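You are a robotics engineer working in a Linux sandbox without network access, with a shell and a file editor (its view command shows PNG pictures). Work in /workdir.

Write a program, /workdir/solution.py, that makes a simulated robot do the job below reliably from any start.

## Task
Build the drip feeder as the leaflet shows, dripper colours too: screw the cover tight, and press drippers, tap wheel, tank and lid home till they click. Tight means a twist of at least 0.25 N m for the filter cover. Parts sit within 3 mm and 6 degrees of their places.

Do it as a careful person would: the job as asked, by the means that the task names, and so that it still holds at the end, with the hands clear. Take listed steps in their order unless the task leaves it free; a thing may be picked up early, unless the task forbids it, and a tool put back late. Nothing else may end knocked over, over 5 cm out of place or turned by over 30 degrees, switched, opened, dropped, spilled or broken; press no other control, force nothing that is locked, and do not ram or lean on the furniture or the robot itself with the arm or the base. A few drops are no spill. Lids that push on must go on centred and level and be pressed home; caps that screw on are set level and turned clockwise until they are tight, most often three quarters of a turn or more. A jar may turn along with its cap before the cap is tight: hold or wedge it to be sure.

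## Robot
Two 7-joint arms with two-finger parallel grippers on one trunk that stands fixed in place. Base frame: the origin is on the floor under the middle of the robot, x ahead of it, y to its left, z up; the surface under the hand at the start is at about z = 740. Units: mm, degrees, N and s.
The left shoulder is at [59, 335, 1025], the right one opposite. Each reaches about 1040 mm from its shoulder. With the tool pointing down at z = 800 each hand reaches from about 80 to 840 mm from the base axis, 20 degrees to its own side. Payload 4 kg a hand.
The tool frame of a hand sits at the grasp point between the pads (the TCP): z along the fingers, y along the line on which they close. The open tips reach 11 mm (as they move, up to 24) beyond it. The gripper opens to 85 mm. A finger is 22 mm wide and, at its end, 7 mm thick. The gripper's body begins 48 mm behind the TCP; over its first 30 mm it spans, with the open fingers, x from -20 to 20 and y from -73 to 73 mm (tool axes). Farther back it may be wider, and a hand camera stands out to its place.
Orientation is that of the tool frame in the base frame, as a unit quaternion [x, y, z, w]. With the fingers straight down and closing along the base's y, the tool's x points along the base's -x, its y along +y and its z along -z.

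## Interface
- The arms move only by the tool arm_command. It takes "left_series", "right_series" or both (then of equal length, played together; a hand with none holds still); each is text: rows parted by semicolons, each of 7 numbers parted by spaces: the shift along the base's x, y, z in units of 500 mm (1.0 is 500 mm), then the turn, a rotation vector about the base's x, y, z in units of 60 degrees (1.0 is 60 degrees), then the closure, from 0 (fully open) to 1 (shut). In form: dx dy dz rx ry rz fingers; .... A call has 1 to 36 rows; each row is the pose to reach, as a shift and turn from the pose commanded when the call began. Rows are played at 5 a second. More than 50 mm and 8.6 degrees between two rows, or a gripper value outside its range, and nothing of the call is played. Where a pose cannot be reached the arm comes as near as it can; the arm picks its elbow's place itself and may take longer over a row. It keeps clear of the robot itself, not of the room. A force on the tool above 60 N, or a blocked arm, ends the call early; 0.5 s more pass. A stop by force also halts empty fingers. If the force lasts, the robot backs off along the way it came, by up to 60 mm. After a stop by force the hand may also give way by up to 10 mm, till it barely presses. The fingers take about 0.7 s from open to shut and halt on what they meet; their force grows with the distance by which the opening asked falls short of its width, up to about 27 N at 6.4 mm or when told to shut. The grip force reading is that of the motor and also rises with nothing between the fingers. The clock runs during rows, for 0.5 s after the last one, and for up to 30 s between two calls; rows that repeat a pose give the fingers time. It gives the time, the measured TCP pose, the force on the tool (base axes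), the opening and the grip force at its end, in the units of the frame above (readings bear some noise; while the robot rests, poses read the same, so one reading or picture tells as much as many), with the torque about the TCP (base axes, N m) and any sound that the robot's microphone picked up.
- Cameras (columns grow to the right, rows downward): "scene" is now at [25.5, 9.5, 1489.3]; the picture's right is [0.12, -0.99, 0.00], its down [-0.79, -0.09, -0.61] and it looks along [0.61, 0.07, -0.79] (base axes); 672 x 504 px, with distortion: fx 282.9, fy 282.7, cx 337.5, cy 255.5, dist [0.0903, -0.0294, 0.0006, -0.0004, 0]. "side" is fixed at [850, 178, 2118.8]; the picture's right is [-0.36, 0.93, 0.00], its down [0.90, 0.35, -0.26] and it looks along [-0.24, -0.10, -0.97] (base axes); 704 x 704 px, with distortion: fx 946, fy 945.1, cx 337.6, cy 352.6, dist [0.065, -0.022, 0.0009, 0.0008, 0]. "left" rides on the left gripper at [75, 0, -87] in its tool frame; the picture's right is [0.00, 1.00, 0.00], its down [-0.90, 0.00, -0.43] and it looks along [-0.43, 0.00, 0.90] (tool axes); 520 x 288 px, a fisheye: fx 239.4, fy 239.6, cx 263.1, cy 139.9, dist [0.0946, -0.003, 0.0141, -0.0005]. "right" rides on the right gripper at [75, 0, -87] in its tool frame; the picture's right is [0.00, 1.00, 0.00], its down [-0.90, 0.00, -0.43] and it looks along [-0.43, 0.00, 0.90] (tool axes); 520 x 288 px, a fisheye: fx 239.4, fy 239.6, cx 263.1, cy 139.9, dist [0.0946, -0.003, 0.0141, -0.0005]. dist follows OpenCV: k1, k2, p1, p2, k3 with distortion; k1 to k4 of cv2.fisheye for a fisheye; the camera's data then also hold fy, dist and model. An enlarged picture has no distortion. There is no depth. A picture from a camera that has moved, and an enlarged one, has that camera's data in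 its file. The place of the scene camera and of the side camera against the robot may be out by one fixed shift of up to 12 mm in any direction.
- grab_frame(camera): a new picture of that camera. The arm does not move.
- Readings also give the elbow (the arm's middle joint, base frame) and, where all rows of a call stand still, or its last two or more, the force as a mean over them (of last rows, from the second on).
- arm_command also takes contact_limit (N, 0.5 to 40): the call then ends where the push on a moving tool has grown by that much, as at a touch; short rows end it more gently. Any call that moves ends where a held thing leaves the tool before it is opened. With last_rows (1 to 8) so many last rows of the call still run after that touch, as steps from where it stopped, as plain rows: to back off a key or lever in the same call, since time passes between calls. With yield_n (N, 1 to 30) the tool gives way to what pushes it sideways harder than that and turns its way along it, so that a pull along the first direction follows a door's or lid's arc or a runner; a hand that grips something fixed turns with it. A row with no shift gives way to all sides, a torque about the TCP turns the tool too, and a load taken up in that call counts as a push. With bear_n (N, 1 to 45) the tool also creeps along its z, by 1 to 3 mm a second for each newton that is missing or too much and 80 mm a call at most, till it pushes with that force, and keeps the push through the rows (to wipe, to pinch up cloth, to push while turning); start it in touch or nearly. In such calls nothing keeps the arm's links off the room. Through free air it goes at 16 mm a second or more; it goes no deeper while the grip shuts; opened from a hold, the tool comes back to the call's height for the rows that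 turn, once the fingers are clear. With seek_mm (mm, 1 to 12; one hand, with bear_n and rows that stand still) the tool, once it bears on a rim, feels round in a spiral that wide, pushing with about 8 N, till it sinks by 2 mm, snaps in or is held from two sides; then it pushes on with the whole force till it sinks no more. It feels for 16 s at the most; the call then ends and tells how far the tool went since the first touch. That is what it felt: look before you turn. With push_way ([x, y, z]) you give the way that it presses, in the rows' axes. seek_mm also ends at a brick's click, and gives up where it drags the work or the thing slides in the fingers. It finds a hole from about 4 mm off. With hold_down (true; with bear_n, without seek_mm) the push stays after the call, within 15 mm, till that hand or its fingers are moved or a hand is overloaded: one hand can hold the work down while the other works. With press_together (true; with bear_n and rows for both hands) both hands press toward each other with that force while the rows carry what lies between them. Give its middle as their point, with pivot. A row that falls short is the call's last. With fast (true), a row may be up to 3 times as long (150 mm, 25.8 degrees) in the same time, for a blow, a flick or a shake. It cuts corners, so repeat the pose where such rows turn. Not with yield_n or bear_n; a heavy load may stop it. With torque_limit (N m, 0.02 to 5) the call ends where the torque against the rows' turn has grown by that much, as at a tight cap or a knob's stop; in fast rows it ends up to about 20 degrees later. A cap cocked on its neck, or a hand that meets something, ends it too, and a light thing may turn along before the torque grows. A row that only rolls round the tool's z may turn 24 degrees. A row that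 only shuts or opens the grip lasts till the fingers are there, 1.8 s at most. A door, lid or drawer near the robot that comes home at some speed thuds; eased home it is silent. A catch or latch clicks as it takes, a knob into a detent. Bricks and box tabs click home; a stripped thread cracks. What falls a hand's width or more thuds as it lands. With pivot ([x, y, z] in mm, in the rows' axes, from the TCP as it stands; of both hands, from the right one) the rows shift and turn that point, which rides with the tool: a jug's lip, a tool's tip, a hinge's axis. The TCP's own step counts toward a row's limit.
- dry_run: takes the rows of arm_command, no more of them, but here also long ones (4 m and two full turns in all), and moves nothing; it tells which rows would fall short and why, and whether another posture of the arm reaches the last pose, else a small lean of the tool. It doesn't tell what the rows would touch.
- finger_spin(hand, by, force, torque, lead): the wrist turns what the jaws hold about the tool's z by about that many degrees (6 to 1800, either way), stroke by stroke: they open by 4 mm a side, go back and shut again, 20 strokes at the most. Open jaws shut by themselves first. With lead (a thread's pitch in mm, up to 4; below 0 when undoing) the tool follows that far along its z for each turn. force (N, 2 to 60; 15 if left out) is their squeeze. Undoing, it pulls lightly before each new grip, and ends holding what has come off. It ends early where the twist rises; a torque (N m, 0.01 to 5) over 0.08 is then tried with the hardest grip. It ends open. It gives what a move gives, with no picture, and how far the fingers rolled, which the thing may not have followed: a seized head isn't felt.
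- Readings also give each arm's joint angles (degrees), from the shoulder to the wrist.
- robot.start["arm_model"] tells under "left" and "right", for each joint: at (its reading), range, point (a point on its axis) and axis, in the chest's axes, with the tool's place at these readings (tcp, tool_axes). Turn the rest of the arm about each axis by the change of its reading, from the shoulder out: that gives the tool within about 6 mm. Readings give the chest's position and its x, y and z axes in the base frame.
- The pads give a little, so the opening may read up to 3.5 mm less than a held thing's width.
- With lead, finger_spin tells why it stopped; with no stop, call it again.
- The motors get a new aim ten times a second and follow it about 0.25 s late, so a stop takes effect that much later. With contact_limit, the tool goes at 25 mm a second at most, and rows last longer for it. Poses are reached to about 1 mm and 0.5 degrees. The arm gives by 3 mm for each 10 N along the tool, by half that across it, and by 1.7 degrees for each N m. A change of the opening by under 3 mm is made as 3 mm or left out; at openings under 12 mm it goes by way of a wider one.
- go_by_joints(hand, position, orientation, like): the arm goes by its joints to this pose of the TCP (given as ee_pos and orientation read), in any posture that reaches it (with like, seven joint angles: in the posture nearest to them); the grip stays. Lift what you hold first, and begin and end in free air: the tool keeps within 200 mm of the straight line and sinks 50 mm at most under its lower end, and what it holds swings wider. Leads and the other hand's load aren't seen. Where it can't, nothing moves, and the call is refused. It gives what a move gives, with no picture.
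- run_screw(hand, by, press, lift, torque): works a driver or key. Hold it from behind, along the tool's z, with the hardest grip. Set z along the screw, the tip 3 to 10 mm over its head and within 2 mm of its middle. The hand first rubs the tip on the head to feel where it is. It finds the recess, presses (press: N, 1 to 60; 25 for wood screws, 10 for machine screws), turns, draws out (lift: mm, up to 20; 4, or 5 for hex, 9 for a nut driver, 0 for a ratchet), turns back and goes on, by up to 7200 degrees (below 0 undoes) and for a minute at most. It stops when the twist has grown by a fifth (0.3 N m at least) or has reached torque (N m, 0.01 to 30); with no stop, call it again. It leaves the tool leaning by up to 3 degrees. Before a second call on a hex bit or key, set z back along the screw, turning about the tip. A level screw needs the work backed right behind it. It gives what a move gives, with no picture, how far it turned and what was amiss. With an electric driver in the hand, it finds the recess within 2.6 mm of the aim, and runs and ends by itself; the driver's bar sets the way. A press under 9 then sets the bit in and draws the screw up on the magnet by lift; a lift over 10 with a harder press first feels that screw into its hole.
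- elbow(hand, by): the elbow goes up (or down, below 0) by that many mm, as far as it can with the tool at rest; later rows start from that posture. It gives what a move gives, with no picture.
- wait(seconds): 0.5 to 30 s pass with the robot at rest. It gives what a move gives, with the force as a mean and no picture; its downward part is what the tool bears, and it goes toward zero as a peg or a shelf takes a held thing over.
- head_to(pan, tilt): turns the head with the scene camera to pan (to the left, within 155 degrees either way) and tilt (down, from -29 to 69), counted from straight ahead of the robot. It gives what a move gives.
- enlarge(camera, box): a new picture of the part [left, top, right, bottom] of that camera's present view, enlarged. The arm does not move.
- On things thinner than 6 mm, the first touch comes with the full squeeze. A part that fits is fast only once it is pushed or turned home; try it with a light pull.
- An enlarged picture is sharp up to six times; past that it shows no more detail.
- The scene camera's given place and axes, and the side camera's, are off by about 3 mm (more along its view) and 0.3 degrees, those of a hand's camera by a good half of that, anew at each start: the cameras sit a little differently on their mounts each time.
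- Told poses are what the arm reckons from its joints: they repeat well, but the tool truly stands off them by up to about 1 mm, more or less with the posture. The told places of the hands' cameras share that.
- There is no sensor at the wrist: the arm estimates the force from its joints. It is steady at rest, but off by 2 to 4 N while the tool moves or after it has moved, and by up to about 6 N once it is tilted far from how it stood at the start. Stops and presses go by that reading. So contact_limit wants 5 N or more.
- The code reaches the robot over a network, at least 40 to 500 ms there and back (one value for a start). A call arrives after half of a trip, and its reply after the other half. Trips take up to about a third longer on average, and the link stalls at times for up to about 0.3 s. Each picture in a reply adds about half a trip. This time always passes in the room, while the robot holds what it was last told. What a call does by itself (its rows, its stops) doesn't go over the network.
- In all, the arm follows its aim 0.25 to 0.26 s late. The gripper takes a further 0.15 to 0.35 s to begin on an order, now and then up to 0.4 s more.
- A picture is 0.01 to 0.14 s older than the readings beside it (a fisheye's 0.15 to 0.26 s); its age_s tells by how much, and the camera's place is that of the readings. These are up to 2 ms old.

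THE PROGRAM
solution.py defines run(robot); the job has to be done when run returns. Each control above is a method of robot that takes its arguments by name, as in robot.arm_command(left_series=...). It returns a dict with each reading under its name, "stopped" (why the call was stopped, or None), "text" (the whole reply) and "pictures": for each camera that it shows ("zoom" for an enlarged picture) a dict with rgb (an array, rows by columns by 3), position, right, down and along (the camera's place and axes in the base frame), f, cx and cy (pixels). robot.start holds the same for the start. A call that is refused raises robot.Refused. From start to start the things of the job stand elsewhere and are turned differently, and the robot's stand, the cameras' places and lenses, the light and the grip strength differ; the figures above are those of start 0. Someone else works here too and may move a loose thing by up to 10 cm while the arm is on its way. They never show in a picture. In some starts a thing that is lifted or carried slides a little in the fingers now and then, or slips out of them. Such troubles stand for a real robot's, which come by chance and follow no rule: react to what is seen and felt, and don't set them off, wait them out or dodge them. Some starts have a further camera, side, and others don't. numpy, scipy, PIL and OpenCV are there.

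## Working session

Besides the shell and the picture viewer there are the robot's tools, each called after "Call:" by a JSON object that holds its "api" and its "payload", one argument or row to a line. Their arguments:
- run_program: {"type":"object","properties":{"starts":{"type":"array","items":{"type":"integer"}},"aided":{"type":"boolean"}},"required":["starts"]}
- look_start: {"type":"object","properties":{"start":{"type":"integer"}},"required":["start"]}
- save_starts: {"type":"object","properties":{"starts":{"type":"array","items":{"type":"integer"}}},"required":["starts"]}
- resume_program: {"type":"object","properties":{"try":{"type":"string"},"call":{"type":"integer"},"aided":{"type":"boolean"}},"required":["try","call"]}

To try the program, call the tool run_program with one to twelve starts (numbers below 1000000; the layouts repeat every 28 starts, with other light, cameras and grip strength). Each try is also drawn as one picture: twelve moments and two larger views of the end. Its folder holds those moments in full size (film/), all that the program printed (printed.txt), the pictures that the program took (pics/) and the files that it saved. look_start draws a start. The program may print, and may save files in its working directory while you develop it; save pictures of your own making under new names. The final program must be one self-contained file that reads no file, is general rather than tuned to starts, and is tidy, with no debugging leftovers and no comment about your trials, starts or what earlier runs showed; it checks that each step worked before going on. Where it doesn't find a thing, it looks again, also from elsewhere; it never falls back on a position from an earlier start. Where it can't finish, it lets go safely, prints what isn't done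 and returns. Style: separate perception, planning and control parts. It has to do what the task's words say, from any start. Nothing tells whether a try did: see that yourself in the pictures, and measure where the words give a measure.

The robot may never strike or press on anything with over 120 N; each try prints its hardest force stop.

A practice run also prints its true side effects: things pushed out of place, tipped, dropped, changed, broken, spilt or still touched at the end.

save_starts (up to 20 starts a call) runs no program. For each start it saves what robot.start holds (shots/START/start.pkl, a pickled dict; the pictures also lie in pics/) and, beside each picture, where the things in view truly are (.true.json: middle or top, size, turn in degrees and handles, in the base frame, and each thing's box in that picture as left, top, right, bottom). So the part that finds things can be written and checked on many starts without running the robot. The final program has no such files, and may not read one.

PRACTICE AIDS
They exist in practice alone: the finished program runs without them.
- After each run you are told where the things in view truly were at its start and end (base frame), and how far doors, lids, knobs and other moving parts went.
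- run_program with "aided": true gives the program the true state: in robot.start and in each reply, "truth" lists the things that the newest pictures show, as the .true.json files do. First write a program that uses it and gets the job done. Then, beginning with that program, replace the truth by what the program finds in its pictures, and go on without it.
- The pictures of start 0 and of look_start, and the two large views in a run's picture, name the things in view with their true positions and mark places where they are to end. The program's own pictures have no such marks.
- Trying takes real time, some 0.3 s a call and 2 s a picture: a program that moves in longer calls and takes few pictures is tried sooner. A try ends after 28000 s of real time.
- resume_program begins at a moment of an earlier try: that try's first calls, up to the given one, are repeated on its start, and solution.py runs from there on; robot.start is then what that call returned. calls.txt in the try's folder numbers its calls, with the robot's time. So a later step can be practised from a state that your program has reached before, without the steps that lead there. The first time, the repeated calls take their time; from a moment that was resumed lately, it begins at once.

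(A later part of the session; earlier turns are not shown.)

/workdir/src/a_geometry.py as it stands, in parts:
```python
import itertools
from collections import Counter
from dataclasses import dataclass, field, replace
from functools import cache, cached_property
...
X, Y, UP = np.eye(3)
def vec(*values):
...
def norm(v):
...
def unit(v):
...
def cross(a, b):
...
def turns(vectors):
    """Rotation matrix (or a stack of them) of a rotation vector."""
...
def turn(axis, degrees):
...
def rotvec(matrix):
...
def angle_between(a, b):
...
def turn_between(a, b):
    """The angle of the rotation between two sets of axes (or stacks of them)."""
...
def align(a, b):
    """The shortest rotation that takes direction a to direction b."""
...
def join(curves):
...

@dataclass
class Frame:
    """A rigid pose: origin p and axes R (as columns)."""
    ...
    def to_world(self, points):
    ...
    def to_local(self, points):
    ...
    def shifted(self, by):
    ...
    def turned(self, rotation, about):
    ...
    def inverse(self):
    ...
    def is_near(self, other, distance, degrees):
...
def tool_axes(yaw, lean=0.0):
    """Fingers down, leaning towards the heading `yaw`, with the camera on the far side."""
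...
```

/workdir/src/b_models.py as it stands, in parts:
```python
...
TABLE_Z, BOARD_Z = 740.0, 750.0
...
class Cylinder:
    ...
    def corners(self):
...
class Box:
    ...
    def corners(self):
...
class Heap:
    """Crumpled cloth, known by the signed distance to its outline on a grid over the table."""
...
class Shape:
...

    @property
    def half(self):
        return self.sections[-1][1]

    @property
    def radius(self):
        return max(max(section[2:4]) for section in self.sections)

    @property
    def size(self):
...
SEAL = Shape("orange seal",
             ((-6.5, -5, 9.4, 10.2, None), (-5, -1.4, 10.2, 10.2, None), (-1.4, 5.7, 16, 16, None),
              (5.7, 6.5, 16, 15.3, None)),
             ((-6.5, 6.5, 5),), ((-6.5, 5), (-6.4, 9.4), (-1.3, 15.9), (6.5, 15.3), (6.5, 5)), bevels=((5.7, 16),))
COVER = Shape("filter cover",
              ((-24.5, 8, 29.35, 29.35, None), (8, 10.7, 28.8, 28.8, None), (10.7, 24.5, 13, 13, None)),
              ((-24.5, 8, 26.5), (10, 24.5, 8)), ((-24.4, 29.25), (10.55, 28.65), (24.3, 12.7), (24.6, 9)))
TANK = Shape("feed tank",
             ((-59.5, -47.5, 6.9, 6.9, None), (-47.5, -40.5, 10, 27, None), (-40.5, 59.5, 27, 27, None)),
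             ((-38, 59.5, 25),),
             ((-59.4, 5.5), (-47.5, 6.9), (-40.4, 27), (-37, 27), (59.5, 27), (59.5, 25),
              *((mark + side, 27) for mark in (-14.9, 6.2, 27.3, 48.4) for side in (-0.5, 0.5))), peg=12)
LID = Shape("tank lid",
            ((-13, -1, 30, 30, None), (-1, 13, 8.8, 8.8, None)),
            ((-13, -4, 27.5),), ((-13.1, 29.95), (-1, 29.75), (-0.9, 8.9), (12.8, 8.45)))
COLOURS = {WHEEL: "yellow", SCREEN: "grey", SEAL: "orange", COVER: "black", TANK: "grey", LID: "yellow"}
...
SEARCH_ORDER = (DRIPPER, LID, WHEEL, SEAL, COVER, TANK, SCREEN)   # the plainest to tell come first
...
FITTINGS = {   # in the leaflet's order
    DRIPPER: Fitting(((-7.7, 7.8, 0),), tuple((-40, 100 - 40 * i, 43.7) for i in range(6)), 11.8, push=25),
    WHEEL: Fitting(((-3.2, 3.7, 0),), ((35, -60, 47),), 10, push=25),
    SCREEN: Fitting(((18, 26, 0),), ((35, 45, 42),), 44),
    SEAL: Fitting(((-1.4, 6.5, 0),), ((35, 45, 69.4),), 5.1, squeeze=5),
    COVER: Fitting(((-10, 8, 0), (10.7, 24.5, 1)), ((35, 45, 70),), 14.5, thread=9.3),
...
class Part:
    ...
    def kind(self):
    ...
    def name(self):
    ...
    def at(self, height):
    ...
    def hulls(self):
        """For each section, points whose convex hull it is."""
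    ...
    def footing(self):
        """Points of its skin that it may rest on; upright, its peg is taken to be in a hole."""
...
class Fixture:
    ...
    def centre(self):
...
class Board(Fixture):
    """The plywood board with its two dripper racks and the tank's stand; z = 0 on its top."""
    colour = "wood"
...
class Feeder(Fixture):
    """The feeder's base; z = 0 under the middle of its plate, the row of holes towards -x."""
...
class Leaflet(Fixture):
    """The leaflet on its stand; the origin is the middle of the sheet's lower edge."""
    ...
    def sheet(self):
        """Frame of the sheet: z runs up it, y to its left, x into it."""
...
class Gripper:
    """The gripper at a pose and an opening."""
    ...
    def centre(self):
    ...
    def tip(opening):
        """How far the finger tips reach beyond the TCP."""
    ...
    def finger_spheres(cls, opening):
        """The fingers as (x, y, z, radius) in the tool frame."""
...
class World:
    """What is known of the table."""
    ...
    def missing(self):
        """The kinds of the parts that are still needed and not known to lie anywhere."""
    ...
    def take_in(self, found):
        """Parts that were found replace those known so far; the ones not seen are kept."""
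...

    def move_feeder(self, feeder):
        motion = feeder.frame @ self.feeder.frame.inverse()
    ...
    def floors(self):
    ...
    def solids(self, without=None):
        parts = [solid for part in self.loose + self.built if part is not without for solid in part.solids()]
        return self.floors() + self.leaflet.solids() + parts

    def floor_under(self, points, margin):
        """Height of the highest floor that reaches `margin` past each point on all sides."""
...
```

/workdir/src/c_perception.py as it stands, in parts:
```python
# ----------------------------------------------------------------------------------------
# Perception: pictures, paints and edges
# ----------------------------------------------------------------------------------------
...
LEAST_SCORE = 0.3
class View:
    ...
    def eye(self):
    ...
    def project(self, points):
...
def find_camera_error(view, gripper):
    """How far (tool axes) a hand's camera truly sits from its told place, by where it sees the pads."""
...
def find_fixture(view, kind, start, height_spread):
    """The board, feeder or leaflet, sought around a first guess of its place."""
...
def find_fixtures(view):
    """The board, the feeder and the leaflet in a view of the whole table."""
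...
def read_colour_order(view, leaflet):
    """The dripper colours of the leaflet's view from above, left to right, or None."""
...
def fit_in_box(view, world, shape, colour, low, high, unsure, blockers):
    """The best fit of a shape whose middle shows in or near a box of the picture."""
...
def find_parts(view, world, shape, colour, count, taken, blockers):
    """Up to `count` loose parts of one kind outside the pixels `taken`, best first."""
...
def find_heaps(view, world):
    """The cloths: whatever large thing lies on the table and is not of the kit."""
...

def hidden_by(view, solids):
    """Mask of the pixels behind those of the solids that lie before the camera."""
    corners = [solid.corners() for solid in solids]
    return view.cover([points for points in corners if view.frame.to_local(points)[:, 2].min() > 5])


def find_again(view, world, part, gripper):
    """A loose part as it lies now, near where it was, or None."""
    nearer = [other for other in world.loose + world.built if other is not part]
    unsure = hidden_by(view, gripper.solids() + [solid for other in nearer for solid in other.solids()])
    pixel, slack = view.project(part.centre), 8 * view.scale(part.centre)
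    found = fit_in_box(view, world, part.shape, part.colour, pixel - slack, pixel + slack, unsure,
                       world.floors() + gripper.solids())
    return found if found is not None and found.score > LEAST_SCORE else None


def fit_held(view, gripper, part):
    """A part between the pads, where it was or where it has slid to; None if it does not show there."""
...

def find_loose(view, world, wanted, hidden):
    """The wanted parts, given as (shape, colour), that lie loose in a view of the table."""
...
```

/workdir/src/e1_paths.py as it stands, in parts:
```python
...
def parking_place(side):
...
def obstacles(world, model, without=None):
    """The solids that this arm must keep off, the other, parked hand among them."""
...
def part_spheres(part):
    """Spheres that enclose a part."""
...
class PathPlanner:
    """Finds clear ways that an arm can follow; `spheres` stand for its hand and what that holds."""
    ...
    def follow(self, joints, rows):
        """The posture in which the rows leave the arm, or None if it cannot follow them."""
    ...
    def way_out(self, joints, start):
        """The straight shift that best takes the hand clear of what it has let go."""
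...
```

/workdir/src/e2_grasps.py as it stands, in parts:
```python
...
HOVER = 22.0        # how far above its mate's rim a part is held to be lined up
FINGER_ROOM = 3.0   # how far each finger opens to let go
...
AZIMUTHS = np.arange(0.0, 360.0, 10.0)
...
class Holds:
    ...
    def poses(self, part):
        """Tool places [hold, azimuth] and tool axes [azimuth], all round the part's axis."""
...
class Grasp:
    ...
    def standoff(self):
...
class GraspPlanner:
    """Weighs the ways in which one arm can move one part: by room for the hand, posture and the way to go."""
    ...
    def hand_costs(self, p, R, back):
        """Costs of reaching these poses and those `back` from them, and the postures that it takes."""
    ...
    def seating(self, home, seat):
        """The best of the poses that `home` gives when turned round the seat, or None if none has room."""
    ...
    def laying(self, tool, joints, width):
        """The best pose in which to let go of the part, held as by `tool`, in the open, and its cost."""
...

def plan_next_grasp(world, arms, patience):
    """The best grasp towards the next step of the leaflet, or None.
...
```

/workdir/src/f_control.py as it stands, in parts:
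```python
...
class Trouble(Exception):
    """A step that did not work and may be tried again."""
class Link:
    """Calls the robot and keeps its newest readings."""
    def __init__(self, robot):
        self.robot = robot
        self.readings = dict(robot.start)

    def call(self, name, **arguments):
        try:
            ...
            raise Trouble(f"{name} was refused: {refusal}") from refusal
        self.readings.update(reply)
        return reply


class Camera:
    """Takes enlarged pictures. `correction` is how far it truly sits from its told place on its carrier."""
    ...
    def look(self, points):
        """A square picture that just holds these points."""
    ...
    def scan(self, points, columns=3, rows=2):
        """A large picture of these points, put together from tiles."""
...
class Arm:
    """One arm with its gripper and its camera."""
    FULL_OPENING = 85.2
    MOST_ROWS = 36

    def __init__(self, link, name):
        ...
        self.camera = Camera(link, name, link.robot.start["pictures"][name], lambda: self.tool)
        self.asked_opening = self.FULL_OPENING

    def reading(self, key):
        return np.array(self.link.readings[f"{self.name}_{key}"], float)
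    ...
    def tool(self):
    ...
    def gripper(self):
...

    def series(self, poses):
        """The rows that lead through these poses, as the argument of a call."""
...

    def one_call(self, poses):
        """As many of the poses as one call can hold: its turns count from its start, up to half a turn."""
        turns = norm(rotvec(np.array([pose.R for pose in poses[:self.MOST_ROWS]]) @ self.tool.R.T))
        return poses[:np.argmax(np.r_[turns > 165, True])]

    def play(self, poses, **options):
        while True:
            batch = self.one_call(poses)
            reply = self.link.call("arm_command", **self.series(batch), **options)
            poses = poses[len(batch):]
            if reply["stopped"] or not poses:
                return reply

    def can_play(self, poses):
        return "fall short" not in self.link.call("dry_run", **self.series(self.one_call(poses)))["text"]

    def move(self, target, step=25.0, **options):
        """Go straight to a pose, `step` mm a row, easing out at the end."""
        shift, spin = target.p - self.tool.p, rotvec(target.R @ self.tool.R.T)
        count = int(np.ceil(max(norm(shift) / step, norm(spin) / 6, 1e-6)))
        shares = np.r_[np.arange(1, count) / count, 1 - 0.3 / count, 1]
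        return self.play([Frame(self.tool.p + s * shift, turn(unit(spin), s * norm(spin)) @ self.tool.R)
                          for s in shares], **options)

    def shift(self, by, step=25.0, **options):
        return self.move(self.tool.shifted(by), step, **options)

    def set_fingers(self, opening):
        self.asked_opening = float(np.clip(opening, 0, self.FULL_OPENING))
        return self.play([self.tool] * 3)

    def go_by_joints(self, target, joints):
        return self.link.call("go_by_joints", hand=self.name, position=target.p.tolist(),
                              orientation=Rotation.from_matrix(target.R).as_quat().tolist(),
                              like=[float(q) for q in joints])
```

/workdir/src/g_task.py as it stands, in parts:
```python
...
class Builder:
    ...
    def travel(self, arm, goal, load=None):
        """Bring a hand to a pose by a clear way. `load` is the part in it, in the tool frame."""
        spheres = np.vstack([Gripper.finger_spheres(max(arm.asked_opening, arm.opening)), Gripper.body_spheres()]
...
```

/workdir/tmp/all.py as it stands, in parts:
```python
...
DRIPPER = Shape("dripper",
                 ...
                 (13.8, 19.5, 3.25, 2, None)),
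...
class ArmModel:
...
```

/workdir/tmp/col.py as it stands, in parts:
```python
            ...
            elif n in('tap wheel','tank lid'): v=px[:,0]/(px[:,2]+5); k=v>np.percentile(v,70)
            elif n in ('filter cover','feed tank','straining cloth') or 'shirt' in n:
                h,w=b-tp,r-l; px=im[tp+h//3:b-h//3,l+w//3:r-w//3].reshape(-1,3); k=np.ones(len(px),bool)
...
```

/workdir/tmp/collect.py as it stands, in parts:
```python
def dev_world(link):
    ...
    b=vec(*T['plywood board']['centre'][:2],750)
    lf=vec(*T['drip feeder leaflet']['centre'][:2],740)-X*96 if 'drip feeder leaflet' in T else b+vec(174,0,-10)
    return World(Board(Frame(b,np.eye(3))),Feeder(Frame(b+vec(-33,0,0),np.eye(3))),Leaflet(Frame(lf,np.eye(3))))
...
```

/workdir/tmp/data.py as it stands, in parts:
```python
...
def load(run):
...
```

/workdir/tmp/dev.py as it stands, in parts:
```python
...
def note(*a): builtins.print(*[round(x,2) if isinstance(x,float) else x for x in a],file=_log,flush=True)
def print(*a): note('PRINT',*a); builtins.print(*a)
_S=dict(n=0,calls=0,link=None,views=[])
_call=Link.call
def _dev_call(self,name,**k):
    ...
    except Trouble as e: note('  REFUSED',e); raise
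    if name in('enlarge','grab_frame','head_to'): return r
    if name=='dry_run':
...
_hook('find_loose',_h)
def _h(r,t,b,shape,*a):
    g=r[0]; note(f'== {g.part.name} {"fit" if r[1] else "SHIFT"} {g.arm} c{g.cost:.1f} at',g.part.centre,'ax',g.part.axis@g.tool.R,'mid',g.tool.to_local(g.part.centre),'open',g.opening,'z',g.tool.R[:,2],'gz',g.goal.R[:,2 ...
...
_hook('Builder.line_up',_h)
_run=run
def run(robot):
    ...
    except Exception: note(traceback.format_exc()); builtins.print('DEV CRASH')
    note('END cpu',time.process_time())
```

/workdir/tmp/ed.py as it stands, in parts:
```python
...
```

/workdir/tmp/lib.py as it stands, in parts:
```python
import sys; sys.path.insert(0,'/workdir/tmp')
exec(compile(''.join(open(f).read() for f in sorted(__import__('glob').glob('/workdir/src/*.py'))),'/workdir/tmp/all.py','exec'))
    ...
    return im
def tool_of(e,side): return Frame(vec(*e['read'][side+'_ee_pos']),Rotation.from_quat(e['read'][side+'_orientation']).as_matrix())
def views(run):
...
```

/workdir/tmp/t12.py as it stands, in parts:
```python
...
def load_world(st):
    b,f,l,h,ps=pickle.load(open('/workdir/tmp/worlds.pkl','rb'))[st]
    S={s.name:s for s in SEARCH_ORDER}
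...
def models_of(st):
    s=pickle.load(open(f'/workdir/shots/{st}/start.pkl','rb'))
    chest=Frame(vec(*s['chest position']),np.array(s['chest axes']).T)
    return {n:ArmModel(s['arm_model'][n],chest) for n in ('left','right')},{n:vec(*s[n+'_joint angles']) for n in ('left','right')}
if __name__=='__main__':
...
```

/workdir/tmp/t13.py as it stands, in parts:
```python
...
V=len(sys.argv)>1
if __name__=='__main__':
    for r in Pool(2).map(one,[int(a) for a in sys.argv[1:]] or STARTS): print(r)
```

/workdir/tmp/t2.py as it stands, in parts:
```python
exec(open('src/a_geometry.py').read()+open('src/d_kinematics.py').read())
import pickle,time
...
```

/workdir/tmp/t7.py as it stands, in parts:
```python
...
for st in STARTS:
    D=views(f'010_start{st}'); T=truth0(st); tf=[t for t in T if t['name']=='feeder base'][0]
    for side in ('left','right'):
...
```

```bash
cd /workdir && rm src/g_task.py && python3 - <<'E'
import sys; sys.path.insert(0,'/workdir/tmp')
from ed import edit
edit('f_control.py',[
('''        self.readings = dict(robot.start)
''','''        self.readings = dict(robot.start)
        self.clicks = 0
'''),
('''        self.readings.update(reply)
''','''        self.readings.update(reply)
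        self.clicks += bool(re.search(r"^heard:.*(snap|click)", reply["text"], re.MULTILINE))
'''),
('''    MOST_ROWS = 36
''','''    MOST_ROWS = 34   # of a call's 36, two are kept for coming to rest
'''),
('''        self.asked_opening = self.FULL_OPENING
''','''        self.asked_opening = self.FULL_OPENING
        self.load = None   # the part in the fingers, in the tool frame
'''),
(('''    @property
    def force(self):''','''    def series('''),'''    @property
    def holding(self):
        return self.load is not None and self.opening > self.asked_opening + 1

    @property
    def held(self):
        return self.load.moved(self.tool)

'''),
(('''    def one_call(self, poses):''',None),'''    def one_call(self, poses):
        """As many of the poses as one call can hold: its turns count from its start, up to half a turn."""
        angles = turn_between(np.array([pose.R for pose in poses[:self.MOST_ROWS]]), self.tool.R)
        return poses[:np.argmax(np.r_[angles > 165, True])]

    def can_play(self, poses):
        return "fall short" not in self.link.call("dry_run", **self.series(self.one_call(poses)))["text"]

    def play(self, poses, **options):
        """One call. A stop is trouble unless the options ask for one; then it is told."""
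        stopped = self.link.call("arm_command", **self.series(poses), **options)["stopped"]
        if stopped and not options:
            raise Trouble(f"the {self.name} arm was {stopped}")
        if self.load is not None and not self.holding:
            raise Trouble(f"the {self.load.name} is not in the fingers")
        return bool(stopped)

    def move(self, target, step=25.0, **options):
        """Go straight to a pose, `step` mm a row, easing out at the end."""
        shift, spin = target.p - self.tool.p, rotvec(target.R @ self.tool.R.T)
        count = int(np.clip(np.ceil(max(norm(shift) / step, norm(spin) / 6)), 1, self.MOST_ROWS))
        shares = np.r_[np.arange(1, count) / count, 1 - 0.3 / count, 1]
        return self.play([Frame(self.tool.p + s * shift, turns(s * spin) @ self.tool.R) for s in shares], **options)

    def shift(self, by, step=25.0, **options):
        return self.move(self.tool.shifted(by), step, **options)

    def press(self, force, **options):
        self.play([self.tool] * 8, bear_n=force, push_way=[0, 0, -1], **options)

    def set_fingers(self, opening):
        self.asked_opening = float(np.clip(opening, 0, self.FULL_OPENING))
        self.play([self.tool] * 3)

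    def release(self, opening):
        self.load = None
        self.set_fingers(opening)

    def spin(self, degrees, torque, pitch):
        """Turn a cap clockwise; tells how far the fingers rolled and whether the twist rose to `torque`."""
        text = self.link.call("finger_spin", hand=self.name, by=degrees, force=60, torque=torque, lead=pitch)["text"]
        self.asked_opening = self.opening
        rolled = re.search(r"fingers rolled: (-?[\\d.]+)", text)
        return float(rolled[1]) if rolled else 0.0, "rose to the torque asked for" in text
'''),
])
edit('a_geometry.py',[('import itertools\n','import itertools\nimport re\n')])
edit('b_models.py',[('''    def move_feeder(self, feeder):''','''    def forget(self, part):
        self.loose = [other for other in self.loose if norm(other.centre - part.centre) > 1]

    def move_feeder(self, feeder):''')])
edit('c_perception.py',[
(('def find_again(','def fit_held('),'''def find_again(view, world, part, gripper):
    """A loose part, which the world does not list, as it lies now near where it was; or None."""
    unsure = hidden_by(view, gripper.solids() + solids_of(world.loose + world.built))
    pixel, slack = view.project(part.centre), 8 * view.scale(part.centre)
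    found = fit_in_box(view, world, part.shape, part.colour, pixel - slack, pixel + slack, unsure,
                       world.floors() + gripper.solids())
    return found if found is not None and found.score > LEAST_SCORE else None


'''),
(('def find_loose(',None),'''def fit_standing(view, world, thing, blockers):
    """How far, level, the feeder or a part built into it shows from its place; None if it does not show there."""
    others = solids_of(part for part in world.built if part is not thing)
    fit = fit_edges(view, thing, (2, 2, 0.7, 0, 0, 0.3), 2.5 * view.scale(thing.centre), blockers + others)
    return fit.thing.centre - thing.centre if fit.hit > 25 and fit.support > 0.4 else None


def fit_seated(view, part, blockers):
    """A part as it sits at or near its place, or None if it does not show there."""
    scale = view.scale(part.centre)
    fits = [fit_edges(view, replace(part, centre=part.centre + rise * UP), (1.5, 1.5, 3, 3, 3, 0), 2 * scale, blockers)
            for rise in (0, 3, 6, 10)]
    best = max(fits, key=lambda fit: fit.hit * fit.support)
    return best.thing if best.support > 0.45 else None


def find_loose(view, world, wanted, hidden):
    """The wanted kinds of parts that lie loose in a view of the table, outside the pixels `hidden`."""
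    fixed = world.feeder.solids() + solids_of(world.built)
    taken = hidden | hidden_by(view, solids_of(world.built) + world.leaflet.solids()[:1], 3)
    found = []
    for shape, colour in sorted(set(wanted), key=lambda kind: (SEARCH_ORDER.index(kind[0]), kind[1])):
        alike = colour in ("black", "grey") and hidden_by(view, fixed, 3)
        for part in find_parts(view, world, shape, colour, wanted.count((shape, colour)), taken | alike,
                               world.board.solids() + fixed):
            taken |= view.cover(part.hulls(), 2)
            found.append(part)
    return found
'''),
('def hidden_by(view, solids):','def hidden_by(view, solids, grow=0):'),
('if view.frame.to_local(points)[:, 2].min() > 5])','if view.frame.to_local(points)[:, 2].min() > 5], grow)'),
])
edit('b_models.py',[('''@dataclass
class Fixture:''','''def solids_of(parts):
    return [solid for part in parts for solid in part.solids()]


@dataclass
class Fixture:'''),
('''        parts = [solid for part in self.loose + self.built if part is not without for solid in part.solids()]
        return self.floors() + self.leaflet.solids() + parts
''','''        parts = [part for part in self.loose + self.built if part is not without]
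        return self.floors() + self.leaflet.solids() + solids_of(parts)
''')])
edit('e2_grasps.py',[('''def plan_next_grasp(''','''def plan_screwing(world, arms, cover):
    """The arm, and its poses before and at the cover, that best screw it down; None if none reaches it."""
    R, best = turn(UP, AZIMUTHS) @ tool_axes(0.0), (np.inf, None)
    place = cover.at(Gripper.tip(2 * COVER.radius) - 14)
    for arm, lean in itertools.product(arms, (0.0, 12.0)):
        leaning = turn(unit(cross(place - arm.model.shoulder, UP)), lean)
        before = place + leaning @ UP * 55
        planner = GraspPlanner(world, arm, cover)
        (there, joints), (above, _) = (planner.hand_costs(np.tile(p, (len(R), 1)), axes, 0 * UP)
                                       for p, axes in ((place, R), (before, leaning @ R)))
        costs = there + above + lean / 6 + np.abs(joints - arm.joints).max(-1) / 200
        if costs.min() < best[0]:
            best = costs.min(), (arm, Frame(before, leaning @ R[costs.argmin()]), Frame(place, R[costs.argmin()]))
    return best[1]


def plan_next_grasp(''')])
E
cat > src/g_cell.py <<'E'


# ----------------------------------------------------------------------------------------
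# Control: moving about the table and looking at it
# ----------------------------------------------------------------------------------------

SURVEY_CORNERS = np.array([(380, -650, TABLE_Z), (380, 700, TABLE_Z), (340, 0, TABLE_Z), (1060, 0, 1010)])
CUBE = np.vstack([np.eye(3), -np.eye(3)])


class Workcell:
    """Both arms and the head, and what they have found out about the table."""

    def __init__(self, robot):
        self.link = Link(robot)
        self.arms = [Arm(self.link, name) for name in ("left", "right")]
        self.head = None
        self.world = None
        self.doubted = []   # parts that a close look did not find where they were thought to be

    def path_planner(self, arm):
        spheres = [Gripper.spheres(arm.opening), part_spheres(arm.load) if arm.load else Gripper.finger_spheres(arm.asked_opening)]
        solids = obstacles(self.world, arm.model) + self.world.heaps if self.world else []
        return PathPlanner(arm.model, solids, np.vstack(spheres))

    def travel(self, arm, goal):
        """Bring a hand to a pose by a clear way."""
        planner, rest = self.path_planner(arm), []
        for _ in range(8):
            routes = itertools.chain([rest] if rest else [], planner.routes(arm.joints, arm.tool, goal))
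            rows = next(filter(arm.can_play, itertools.islice(routes, 12)), None)
            if rows is None:
                break
            batch = arm.one_call(rows)
            arm.play(batch + 2 * batch[-1:])
            rest = rows[len(batch):]
            if not rest and arm.tool.is_near(goal, 4, 3):
                return
        raise Trouble(f"the {arm.name} hand finds no clear way")

    def withdraw(self, arm):
        arm.shift(self.path_planner(arm).way_out(arm.joints, arm.tool), 12)

    def park(self, arm):
        place = parking_place(arm.model.side)
        if norm(arm.tool.p - place) > 20:
            goals = [Frame(place, tool_axes(yaw)) for yaw in AZIMUTHS]
            rated = [arm.model.best_posture(goal, arm.joints) for goal in goals]
            self.travel(arm, goals[np.argmin([cost + np.abs(joints - arm.joints).max() / 100 for joints, cost in rated])])

    def make_room(self, working=None):
        """Park the arms that are not the working one."""
        for arm in self.arms:
            if arm is not working:
                self.park(arm)

    def visit(self, arm, pose, opening):
        self.make_room(arm)
        arm.asked_opening = opening
        self.travel(arm, pose)

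    def calibrate(self, arm):
        """Find out where a hand's camera truly sits, against one background or another."""
        for place in (parking_place(arm.model.side), vec(450, 250 * arm.model.side, 1000)):
            arm.asked_opening = 60
            self.travel(arm, Frame(place, arm.tool.R))
            view = arm.camera.look(arm.tool.to_world([(0, -45, 0), (0, 45, 0), (0, 0, 20)]))
            error = find_camera_error(view, arm.gripper)
            if error is not None:
                arm.camera.correction = error
                return

    def overview(self, pan):
        """A large picture of the whole table from the head."""
        self.make_room()
        self.link.call("head_to", pan=pan, tilt=50)
        picture = self.link.call("grab_frame", camera="scene")["pictures"]["scene"]
        self.head = Camera(self.link, "scene", picture, lambda: Frame(np.zeros(3), np.eye(3)))
        return self.head.scan(SURVEY_CORNERS)

    def get_bearings(self):
        """Find the fixtures, what the leaflet asks for, and the parts."""
        self.world = None
        for arm in self.arms:
            self.calibrate(arm)
        for pan in (0, 15, -15):
            view = self.overview(pan)
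            board, feeder, leaflet = find_fixtures(view)
            if min(board.score, feeder.score, leaflet.score) > LEAST_SCORE:
                break
        else:
            raise Trouble("the board, the feeder's base or the leaflet is not to be seen")
        self.world = World(board, feeder, leaflet)
        self.locate_feeder()
        self.head.correction = self.world.feeder.centre - feeder.centre
        motion = Frame(self.head.correction, np.eye(3))
        view.frame = motion @ view.frame
        world = self.world = World(board.moved(motion), self.world.feeder, leaflet.moved(motion))
        colours = self.read_leaflet(view)
        world.seats = [Part(shape, COLOURS.get(shape) or colours[i], world.feeder.frame.to_world(place), UP)
                       for shape, fitting in FITTINGS.items() for i, place in enumerate(fitting.places)]
        world.loose = find_loose(view, world, world.missing(), False)
        world.heaps = find_heaps(view, world)

    def locate_feeder(self):
        """Measure the place of the feeder's base from close by."""
        world, rough = self.world, self.world.feeder
        rise = max([200] + [part.centre[2] + part.shape.half + 80 - BOARD_Z for part in world.built])
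        for arm in self.arms[::-1]:
            self.visit(arm, Frame(vec(*rough.centre[:2] - (20, 0), BOARD_Z + rise), tool_axes(180)), Arm.FULL_OPENING)
            view = arm.camera.look(rough.solids()[0].corners())
            feeder = find_fixture(view, Feeder, vec(*rough.centre[:2], BOARD_Z), 1)
            if feeder.score > 0.45:
                world.move_feeder(feeder)
                return
        raise Trouble("the feeder's base is not to be made out")

    def read_leaflet(self, view):
        """The dripper colours: from the overview, from a closer picture or with a hand's camera."""
        leaflet, arm = self.world.leaflet, self.arms[1]
        panel = leaflet.sheet.to_world([(0, 0, 0), (0, -leaflet.WIDTH / 2, 0), (0, -leaflet.WIDTH / 4, leaflet.LENGTH / 3)])
        colours = read_colour_order(view, leaflet)
        if colours is None:
            self.make_room()
            colours = read_colour_order(self.head.look(panel), leaflet)
        if colours is None:
            self.visit(arm, Frame(panel.mean(0) + (-170, 0, 170), tool_axes(180, -10)), Arm.FULL_OPENING)
            colours = read_colour_order(arm.camera.look(panel), leaflet)
        if colours is None:
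            raise Trouble("the leaflet's dripper colours are not to be read")
        return colours

    def survey(self):
        """Look at the whole table again."""
        self.make_room()
        world, view = self.world, self.head.scan(SURVEY_CORNERS)
        feeder = find_fixture(view, Feeder, world.feeder.centre, 2)
        moved = feeder.score > LEAST_SCORE and not feeder.frame.is_near(world.feeder.frame, 6, 3)
        if moved:
            world.move_feeder(feeder)
        world.take_in(find_loose(view, world, [seat.kind for seat in world.seats], hidden_by(view, solids_of(self.doubted))))
        world.heaps = find_heaps(view, world)
        if moved:
            self.locate_feeder()

    def sweep(self):
        """Look for the missing parts with the hands' cameras, from one place after another."""
        world = self.world
        for (x, yaw), arm, y in itertools.product(((470, 180), (640, 0)), self.arms, (110, 400)):
            if not world.missing():
                return
            place = vec(x, y * arm.model.side, 1030)
            self.visit(arm, Frame(place, tool_axes(yaw)), Arm.FULL_OPENING)
            view = arm.camera.scan(vec(580, place[1], TABLE_Z) + CUBE * (250, 230, 0), 2, 2)
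            world.loose += find_loose(view, world, world.missing(), hidden_by(view, arm.gripper.solids() + solids_of(world.loose), 3))

    def look_again(self, arm, part):
        """A loose part as a hand's camera finds it now."""
        view = arm.camera.look(part.centre + (part.shape.half + part.shape.radius + 15) * CUBE)
        self.world.forget(part)
        found = find_again(view, self.world, part, arm.gripper)
        if found is None:
            self.doubted.append(part)
            raise Trouble(f"the {part.name} is not where it was")
        self.world.loose.append(found)
        return found

    def look_at_load(self, arm):
        view = arm.camera.look(arm.held.centre + (arm.load.shape.size + 8) * CUBE)
        part = fit_held(view, arm.gripper, arm.held)
        if part is None:
            raise Trouble(f"the {arm.load.name} is not to be made out in the fingers")
        arm.load = part.moved(arm.tool.inverse())

    def look_at_seat(self, arm, seat):
        """The seat as this arm reckons it, from a look at the part's mate."""
        world = self.world
        blockers = arm.gripper.solids() + (arm.held.solids() if arm.load else [])
        mates = world.built[-1:] if seat.shape in (SEAL, TANK, LID) else []
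        for mate, span in [(mate, 45) for mate in mates] + [(world.feeder, 70), (world.feeder, 150)]:
            view = arm.camera.look(seat.at(-seat.shape.half) + span * CUBE)
            shift = fit_standing(view, world, mate, blockers)
            if shift is not None:
                return replace(seat, centre=seat.centre + shift * (1, 1, 0))
        raise Trouble("the feeder is not where it was")

    def look_at_seated(self, arm, seat):
        """How far (mm) a part that was let go sits from its seat, and how much (degrees) it leans."""
        view = arm.camera.look(seat.centre + (seat.shape.size + 35) * CUBE)
        blockers = arm.gripper.solids()
        shift = fit_standing(view, self.world, self.world.feeder, blockers + seat.solids())
        seat = seat if shift is None else replace(seat, centre=seat.centre + shift)
        others = [part for part in self.world.built if part.shape is not seat.shape]
        part = fit_seated(view, seat, blockers + self.world.floors() + solids_of(others))
        return (norm(part.centre - seat.centre), angle_between(part.axis, UP)) if part else (np.inf, np.inf)
E
cat > src/h_task.py <<'E'


# ----------------------------------------------------------------------------------------
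# Control: building the feeder
# ----------------------------------------------------------------------------------------

class Builder:
    """Takes the leaflet's steps one by one, checks each, and starts a step afresh after trouble."""

    MOST_ROUNDS, MOST_SETBACKS = 80, 16
    PITCH = 3.0                 # of the cover's thread
    SNUG, TIGHT = 0.4, 0.6      # twists (N m) that end its run down and its last pull

    def __init__(self, robot):
        self.cell = Workcell(robot)
        self.ready = False      # the table has been measured
        self.upset = False      # something went wrong, and the table has to be looked at again
        self.unscrewed = None   # the cover's seat, while the cover only rests on its thread
        self.patience = 0       # how often a part was shifted since one was last built in
        self.planned = []       # the tool poses of the attempt under way

    @property
    def world(self):
        return self.cell.world

    def undone(self):
        if not self.ready:
            return ["all of the feeder"]
        return ["tightening the filter cover"] * bool(self.unscrewed) + [seat.name for seat in self.world.seats]

    def fetch(self, grasp):
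        """Look at a part from close by and pick it up. Gives the grasp as made, or None if it no longer suits."""
        arm = grasp.arm
        self.cell.visit(arm, grasp.standoff, grasp.opening)
        planner = GraspPlanner(self.world, arm, self.cell.look_again(arm, grasp.part))
        grasp = (planner.fitting if grasp.seat else planner.shifting)(grasp.cost + 2, like=grasp)
        if grasp is None or not grasp.standoff.is_near(arm.tool, 30, 25):
            return None
        arm.asked_opening = grasp.opening
        arm.move(grasp.standoff)
        arm.move(grasp.tool.shifted(-30 * grasp.tool.R[:, 2]))
        if arm.move(grasp.tool, 5, contact_limit=8) and norm(arm.tool.p - grasp.tool.p) > 3:
            arm.move(grasp.standoff)
            raise Trouble(f"the fingers met something on their way to the {grasp.part.name}")
        arm.set_fingers(grasp.width - FITTINGS[grasp.part.shape].squeeze)
        if arm.opening < arm.asked_opening + 1:
            arm.move(grasp.standoff)
            raise Trouble(f"the fingers missed the {grasp.part.name}")
        self.world.forget(grasp.part)
        arm.load = grasp.part.moved(arm.tool.inverse())
        if grasp.seat:
            arm.load.centre[1] = 0
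        arm.shift(50 * UP, 15)
        return grasp

    def lay_down(self, arm, goal):
        self.cell.travel(arm, goal.shifted(HOVER * UP))
        arm.move(goal, 5, contact_limit=6)
        part = arm.held
        self.world.loose.append(part)
        arm.release(arm.opening + 16)
        self.cell.withdraw(arm)
        self.cell.look_again(arm, part)

    def line_up(self, arm, seat):
        """Bring the held part just over its mate. Gives the tool pose that would put it home."""
        entry = FITTINGS[seat.shape].entry
        for _ in range(4):
            self.cell.look_at_load(arm)
            part, target = arm.held, self.cell.look_at_seat(arm, seat)
            home = arm.tool.turned(align(part.axis, UP), part.centre).shifted(target.centre - part.centre)
            above = home.shifted((entry + 7) * UP)
            settled = arm.tool.is_near(above, 2, 4)
            if not arm.tool.is_near(home.shifted((arm.tool.p - home.p) * UP), 5, 10):
                home = GraspPlanner(self.world, arm, part).seating(home, target)
                if home is None:
                    raise Trouble(f"the {part.name} has slid too far in the fingers")
                self.cell.travel(arm, home.shifted((entry + HOVER) * UP))
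            else:
                arm.move(above, 8)
                if settled:
                    return home
        raise Trouble(f"the {seat.name} does not come to rest over its place")

    def insert(self, arm, home, fitting):
        """Lower the held part into its seat and press it home if it is to click. Tells whether it got there."""
        clicks = self.cell.link.clicks
        arm.move(home.shifted((fitting.thread - (6 if fitting.push else 2)) * UP), 2.5, contact_limit=6)
        if (arm.tool.p - home.p)[2] > fitting.thread + 3.5:
            arm.press(fitting.push or 9, seek_mm=4)
        for force in (fitting.push, fitting.push + 10):
            if fitting.push and self.cell.link.clicks == clicks and (arm.tool.p - home.p)[2] < 5:
                arm.press(force)
        deep = (arm.tool.p - home.p)[2] < fitting.thread + 3.5
        return deep and (self.cell.link.clicks > clicks or not fitting.push)

    def install(self, grasp):
        arm, seat, fitting = grasp.arm, grasp.seat, FITTINGS[grasp.seat.shape]
        hover = (fitting.entry + HOVER) * UP
        self.cell.travel(arm, grasp.goal.shifted(hover))
        for _ in range(3):
            home = self.line_up(arm, seat)
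            if self.insert(arm, home, fitting):
                break
            arm.move(home.shifted(hover), 8)
        else:
            raise Trouble(f"the {seat.name} does not go home")
        resting = replace(seat, centre=seat.centre + fitting.thread * UP)
        self.world.loose.append(resting)
        arm.release(grasp.width + 2 * FINGER_ROOM)
        self.cell.withdraw(arm)
        if not fitting.push:
            distance, lean = self.cell.look_at_seated(arm, resting)
            if distance > 3 or lean > 6:
                self.cell.look_again(arm, resting)
                raise Trouble(f"the {seat.name} does not sit right")
        self.world.forget(resting)
        self.world.seats.remove(seat)
        self.world.built.append(resting)
        self.unscrewed = seat if fitting.thread else None
        self.patience, self.cell.doubted, self.world.shunned = 0, [], []

    def screw_cover(self):
        cover = self.world.built[-1]
        plan = plan_screwing(self.world, self.cell.arms, cover)
        if plan is None:
            raise Trouble("no hand reaches the filter cover from above")
        arm, before, there = plan
        self.planned = [before, there]
        self.cell.visit(arm, before, 2 * COVER.radius + 18)
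        shift = self.cell.look_at_seat(arm, cover).centre - cover.centre
        if arm.move(there.shifted(shift), 5, contact_limit=8) and norm(arm.tool.p - there.p - shift) > 3:
            arm.move(before)
            raise Trouble("the fingers met something on their way to the filter cover")
        tight, left = False, 360 * (FITTINGS[COVER].thread / self.PITCH + 1.5)
        while not tight and left > 10:
            rolled, snug = arm.spin(left, self.SNUG, self.PITCH)
            tight, left = snug and rolled < 10, left - max(rolled, 30)
            if snug:
                arm.spin(20, self.TIGHT, self.PITCH)
        arm.move(before.shifted(shift), 12)
        home = replace(cover, centre=vec(*cover.centre[:2], self.unscrewed.centre[2]))
        distance, lean = self.cell.look_at_seated(arm, home)
        if not tight or distance > 4 or lean > 6:
            raise Trouble("the filter cover is not screwed down tight")
        self.world.built[-1], self.unscrewed = home, None

    def put_aside(self, arm):
        """Lay down in the open whatever a hand still holds."""
        if arm.holding:
            goal, _ = GraspPlanner(self.world, arm, arm.held).laying(arm.tool, arm.joints, arm.opening)
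            if goal is None:
                raise Trouble(f"there is no room to lay the {arm.load.name} down")
            self.planned = [goal]
            self.lay_down(arm, goal)
        arm.load = None

    def advance(self):
        """Do the next thing that is to be done."""
        self.planned = []
        if not self.ready:
            self.cell.get_bearings()
            self.ready, self.upset = True, False
        if self.upset:
            for arm in self.cell.arms:
                self.put_aside(arm)
            self.cell.survey()
            self.upset = False
        if self.unscrewed:
            self.screw_cover()
            return
        self.cell.sweep()
        grasp = plan_next_grasp(self.world, self.cell.arms, self.patience)
        if grasp is None:
            raise Trouble(f"the {self.world.seats[0].name} is not found, or not within reach")
        self.planned = [grasp.tool, grasp.goal]
        grasp = self.fetch(grasp)
        if grasp and grasp.seat:
            self.install(grasp)
        elif grasp:
            self.patience += 1
            self.lay_down(grasp.arm, grasp.goal)

    def let_go(self, arm):
        """Free a hand for good: its load is lowered till it touches, and the hand is parked."""
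        if arm.holding:
            arm.shift((TABLE_Z - arm.held.centre[2]) * UP, 5, contact_limit=6)
            self.world.loose.append(arm.held)
            arm.release(arm.opening + 16)
            self.cell.withdraw(arm)
        arm.load = None
        self.cell.park(arm)

    def build(self):
        setbacks = 0
        for _ in range(self.MOST_ROUNDS):
            if not self.undone() or setbacks >= self.MOST_SETBACKS:
                break
            try:
                self.advance()
            except Trouble as trouble:
                print(f"Setback: {trouble}.")
                setbacks, self.upset = setbacks + 1, True
                if self.ready:
                    self.world.shunned += self.planned
        for step, arm in itertools.product((self.put_aside, self.let_go), self.cell.arms):
            try:
                step(arm)
            except Trouble as trouble:
                print(f"While clearing the hands: {trouble}.")
        print(f"Not done: {', '.join(self.undone())}." if self.undone() else "The drip feeder is built.")


def run(robot):
    Builder(robot).build()
E
python3 - <<'E'
import sys; sys.path.insert(0,'/workdir/tmp')
from ed import edit
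edit('/workdir/tmp/dev.py',[
("def print(*a): note('PRINT',*a); builtins.print(*a)","def print(*a):\n    note('PRINT',*a)\n    if not a[0].startswith('Setback'): builtins.print(*a)"),
(("def _h(r,t,b,shape,*a):","_run=run"),'''def _h(g,t,*a):
    if g is None: return note('== NO GRASP',f'{t:.1f}s')
    note(f'== {g.part.name} {"fit" if g.seat else "SHIFT"} {g.arm.name} c{g.cost:.1f} at',g.part.centre,'ax',g.part.axis@g.tool.R,'mid',g.tool.to_local(g.part.centre),'open',g.opening,'z',g.tool.R[:,2],'gz',g.goal.R[:,2],f'{t:.1f}s')
_hook('plan_next_grasp',_h)
_hook('find_fixtures',lambda r,t,v: note('fixtures',*[f.score for f in r]))
_hook('read_colour_order',lambda r,t,*a: note('colours',r))
_hook('Workcell.get_bearings',lambda r,t,b: note('prepared head',b.head.correction,'feeder',b.world.feeder.centre,b.world.feeder.score,'board',b.world.board.centre,'cams',*[a.camera.correction for a in b.arms]))
_fe=fit_edges
def fit_edges(*a,**k):
    r=_S['fit']=_fe(*a,**k); return r
def _h(r,t,view,world,thing,blockers):
    f=_S['fit']; n=_save(view,'mate',[f.thing],blockers,world=world,thing=thing,gripper=_S['arm'].gripper)
    note(f' d{n} mate',getattr(thing,'name','feeder'),r,'hit',round(f.hit),'sup',f.support)
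_hook('fit_standing',_h)
def _h(r,t,view,part,blockers):
    n=_save(view,'seated',[r],blockers,part=part,gripper=_S['arm'].gripper)
    note(f' d{n} seated',part.name,*((r.centre-part.centre,'lean',angle_between(r.axis,UP),_true(r)) if r else ('NONE',_true(part))))
_hook('fit_seated',_h)
_play=Arm.play
def _dev_play(self,*a,**k): _S['arm']=self; return _play(self,*a,**k)
Arm.play=_dev_play
_hook('Builder.insert',lambda r,t,b,arm,home,f: note(' inserted',r,arm.tool.p-home.p))
_wp=PathPlanner.waypoints
def _dev_wp(self,*a): note('  WAYPOINTS'); return _wp(self,*a)
PathPlanner.waypoints=_dev_wp
'''),
("    note('END cpu',time.process_time())","    note('END cpu',time.process_time(),'t',_S['link'].readings['time'],'calls',_S['calls'])"),
])
E
./mk.sh
```

```text
(no output)
```

```bash
cd /workdir && cat > tmp/sim.py <<'E'
# offline kinematic sim: python3 tmp/sim.py seed start...
from lib import *
from multiprocessing import Pool
import traceback
cv2.setNumThreads(1)
HEAPS0=pickle.load(open('/workdir/tmp/worlds.pkl','rb'))[0][3]
def truth_world(st,rng):
    T=truth0(st); g=lambda n:[t for t in T if t['name']==n]
    fr=lambda t,z,dx=0: Frame(vec(t['centre'][0]+dx,t['centre'][1],z),turn(UP,t['yaw']+90.))
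    w=World(Board(fr(g('plywood board')[0],750)),Feeder(fr(g('feeder base')[0],750)),Leaflet(fr(g('drip feeder leaflet')[0],740,-96)))
    d=vec(*g('straining cloth')[0]['centre'][:2])-(570,-451)
    w.heaps=[Heap(h.origin+d,h.cell,h.outline_distance) for h in HEAPS0]
    for t in T:
        n=t['name']; sh=DRIPPER if 'dripper' in n else SH.get(n)
        if sh is None: continue
        opts=[Part(sh,COLOURS.get(sh) or n.split()[0],vec(*t['centre']),turn(UP,t['yaw']+90.*k)@turn(Y,float(t['tilt']))@UP) for k in rng.permutation(4)]
        def pen(p):
            pts=np.vstack(p.hulls()) if p.axis[2]<.97 else p.footing()
            return round(max(0,-1-min(s.distance(pts).min() for s in w.floors()+solids_of(w.loose))))
        w.loose.append(min(opts,key=pen))
    cols=['red','green','blue','red','blue','green']
    w.seats=[Part(s,COLOURS.get(s) or cols[i],w.feeder.frame.to_world(pl),UP) for s,f in FITTINGS.items() for i,pl in enumerate(f.places)]
    return w
class Fake:
    class Refused(Exception): pass
    def __init__(s,st):
        s.start=pickle.load(open(f'/workdir/shots/{st}/start.pkl','rb')); s.r={k:v for k,v in s.start.items() if k.startswith(('left','right'))}
        s.short=0; s.rows=0
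    def go(s,k,real):
        for h in('left','right'):
            if h+'_series' not in k: continue
            arm=s.arms[h]; rows=np.array([r.split() for r in k[h+'_series'].split(';')],float); t=arm.tool; q=arm.joints; ok=True
            assert len(rows)<=36
            prev=t
            for r in rows:
                f=Frame(t.p+r[:3]*500,turns(r[3:6]*60)@t.R)
                assert norm(f.p-prev.p)<=50 and turn_between(f.R,prev.R)<=8.6,(norm(f.p-prev.p),turn_between(f.R,prev.R)); prev=f
                n=arm.model.follow(q,f)
                if n is None: ok=False
                else: q,last=n,f
            if real:
                s.rows+=len(rows)
                if not ok: s.short+=1; s.log.append(f'SHORT in {[f.name for f in traceback.extract_stack()][-7:-4]}')
                f=arm.model.pose(q); o=85.2*(1-rows[-1,6])
                s.r.update({h+'_ee_pos':f.p,h+'_orientation':Rotation.from_matrix(f.R).as_quat(),h+'_joint angles':q,h+'_opening':max(o,s.width if o<s.width-1 and (arm.load or s.closing) else 0)})
            return dict(s.r,stopped=None,text='' if ok else 'fall short')
    def arm_command(s,**k): return s.go(k,True)
    def dry_run(s,**k): return s.go(k,False)
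def sim(a):
    seed,st=a; rng=np.random.default_rng(seed*100+st); t0=time.process_time()
    R=Fake(st); log=R.log=[]; R.width=0; R.closing=False
    B=Builder(R); C=B.cell; R.arms={a.name:a for a in C.arms}; W=truth_world(st,rng)
    def gb(): C.world=W; C.make_room()
    C.get_bearings=gb; C.survey=C.make_room; C.sweep=lambda:None
    def la(arm,part):
        C.world.forget(part); p=replace(part)
        if part.centre[2]<775 and W.floor_under(part.centre[None],0)[0]==740 and not R.closing_ok:
            up=not part.shape.long and part.axis[2]>.42
            p=replace(p,axis=UP.copy() if up else unit(p.axis*(1-UP)) if p.axis[2]>-.8 else p.axis); p.centre=p.centre-UP*(np.vstack(p.hulls())[:,2].min()-740)
        C.world.loose.append(p); return p
    C.look_again=la; C.look_at_load=lambda arm:None; C.look_at_seat=lambda arm,seat:seat; C.look_at_seated=lambda arm,seat:(0,0)
    def ins(arm,home,f): arm.move(home.shifted(f.thread*UP),2.5); return True
    B.insert=ins
    Arm.spin=lambda s,d,t,p:(0,True)
    fe=B.fetch
    def fetch(g):
        R.width=g.width; R.closing=True; R.closing_ok=True
        log.append(f"{g.part.name[:6]}{'' if g.seat else '~'}{g.arm.name[0].upper()}{g.cost:.0f}")
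        try: return fe(g)
        finally: R.closing=False; R.closing_ok=False
    B.fetch=fetch
    if not hasattr(PathPlanner,'_wp'): PathPlanner._wp=PathPlanner.waypoints
    def wp(s,*a): log.append('(via)'); return PathPlanner._wp(s,*a)
    PathPlanner.waypoints=wp
    tr=C.travel
    def travel(arm,goal):
        state=(st,arm.name,arm.joints,arm.tool,goal,C.path_planner(arm))
        try: tr(arm,goal)
        except Trouble: pickle.dump(state,open(f'/workdir/tmp/fail_{seed}_{st}.pkl','wb')); raise
    C.travel=travel
    globals()['print']=lambda m:log.append('['+m+']')
    try: B.build()
    except Exception: log.append(traceback.format_exc())
    return f"{st:2d} {time.process_time()-t0:.0f}s rows {R.rows} "+' '.join(log).replace('Setback: ','').replace('[The drip feeder is built.]','OK')
if __name__=='__main__':
    for r in Pool(2).imap(sim,[(int(sys.argv[1]),int(s)) for s in sys.argv[2:] or range(28)]): sys.stdout.write(r[:700]+'\n'); sys.stdout.flush()
E
export OMP_NUM_THREADS=1 OPENBLAS_NUM_THREADS=1; timeout 550 python3 tmp/sim.py 0 0 4 14 24
```

```text
 0 59s rows 1323 green R5 red drR5 green R7 blue d~R1 blue dR5 red dr~R2 red drL5 blue d~R3 blue dR6 tap whR2 SHORT in ['fetch', 'fetch', 'move'] SHORT in ['fetch', 'fetch', 'move'] SHORT in ['fetch', 'fetch', 'move'] SHORT in ['fetch', 'shift', 'move'] filterL3 (via) orangeL2 filterL1 feed tL3 tank lL2
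 4 39s rows 1299 green R2 red drR5 blue dR6 (via) red drL6 blue d~R3 blue dR7 green ~R2 (via) green R6 tap whR2 filterL3 orangeL2 filterL1 feed tL3 tank lL2 (via)multiprocessing.pool.RemoteTraceback: 
"""
Traceback (most recent call last):
  File "/workdir/tmp/sim.py", line 52, in sim
    B=Builder(R); C=B.cell; R.arms={a.name:a for a in C.arms}; W=truth_world(st,rng)
                                                                 ~~~~~~~~~~~^^^^^^^^
  File "/workdir/tmp/sim.py", line 10, in truth_world
    w=World(Board(fr(g('plywood board')[0],750)),Feeder(fr(g('feeder base')[0],750)),Leaflet(fr(g('drip feeder leaflet')[0],740,-96)))
                                                                                                ~~~~~~~~~~~~~~~~~~~~~~~~^^^
IndexError: list index out of range
"""

The above exception was the direct cause of the following exception:

Traceback (most recent call last):
  File "/workdir/tmp/sim.py", line 86, in <module>
    for r in Pool(2).imap(sim,[(int(sys.argv[1]),int(s)) for s in sys.argv[2:] or range(28)]): sys.stdout.write(r[:700]+'\n'); sys.stdout.flush()
             ~~~~~~~~~~~~^^^^^^^^^^^^^^^^^^^^^^^^^^^^^^^^^^^^^^^^^^^^^^^^^^^^^^^^^^^^^^^^^^^^
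IndexError: list index out of range
```

```bash
cd /workdir && python3 - <<'E'
import sys; sys.path.insert(0,'/workdir/tmp')
from ed import edit
edit('/workdir/tmp/sim.py',[("Leaflet(fr(g('drip feeder leaflet')[0],740,-96)))","Leaflet(fr(g('drip feeder leaflet')[0],740,-96) if g('drip feeder leaflet') else fr(g('plywood board')[0],740,174)))"),
("""s.log.append(f'SHORT in {[f.name for f in traceback.extract_stack()][-7:-4]}')""","""s.log.append(f'SHORT in {[f.name for f in traceback.extract_stack()][-6:-4]} {q.round().astype(int)} {norm(f.p-arm.model.pose(q).p):.0f}')"""),
("r[:700]","r[:900]")])
E
export OMP_NUM_THREADS=1 OPENBLAS_NUM_THREADS=1; timeout 570 python3 tmp/sim.py 0 0 1 2 3 5 6 7 8 9 10 11 12 13 14 24; python3 - <<'E'
import sys; sys.path.insert(0,'/workdir/tmp')
from t12 import *
m,j=models_of(0); print(m['right'].limits.T)
E
```

```text
 0 61s rows 1323 green R5 red drR5 green R7 blue d~R1 blue dR5 red dr~R2 red drL5 blue d~R3 blue dR6 tap whR2 SHORT in ['fetch', 'move'] [  -9   66  -54   50 -131  -81  170] 0 SHORT in ['fetch', 'move'] [  -9   66  -54   50 -131  -81  170] 40 SHORT in ['fetch', 'move'] [  -9   68  -54   51 -130  -79  173] 45 SHORT in ['shift', 'move'] [  -9   68  -54   51 -130  -79  173] 50 filterL3 (via) orangeL2 filterL1 feed tL3 tank lL2
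[[-175. -126. -175.    2. -175. -117. -175.]
 [ 175.  126.  175.  145.  175.  117.  175.]]multiprocessing.pool.RemoteTraceback: 
"""
Traceback (most recent call last):
  File "/workdir/tmp/sim.py", line 52, in sim
    B=Builder(R); C=B.cell; R.arms={a.name:a for a in C.arms}; W=truth_world(st,rng)
                                                                 ~~~~~~~~~~~^^^^^^^^
  File "/workdir/tmp/sim.py", line 11, in truth_world
    d=vec(*g('straining cloth')[0]['centre'][:2])-(570,-451)
           ~~~~~~~~~~~~~~~~~~~~^^^
IndexError: list index out of range
"""

The above exception was the direct cause of the following exception:

Traceback (most recent call last):
  File "/workdir/tmp/sim.py", line 86, in <module>
    for r in Pool(2).imap(sim,[(int(sys.argv[1]),int(s)) for s in sys.argv[2:] or range(28)]): sys.stdout.write(r[:900]+'\n'); sys.stdout.flush()
             ~~~~~~~~~~~~^^^^^^^^^^^^^^^^^^^^^^^^^^^^^^^^^^^^^^^^^^^^^^^^^^^^^^^^^^^^^^^^^^^^
IndexError: list index out of range
```

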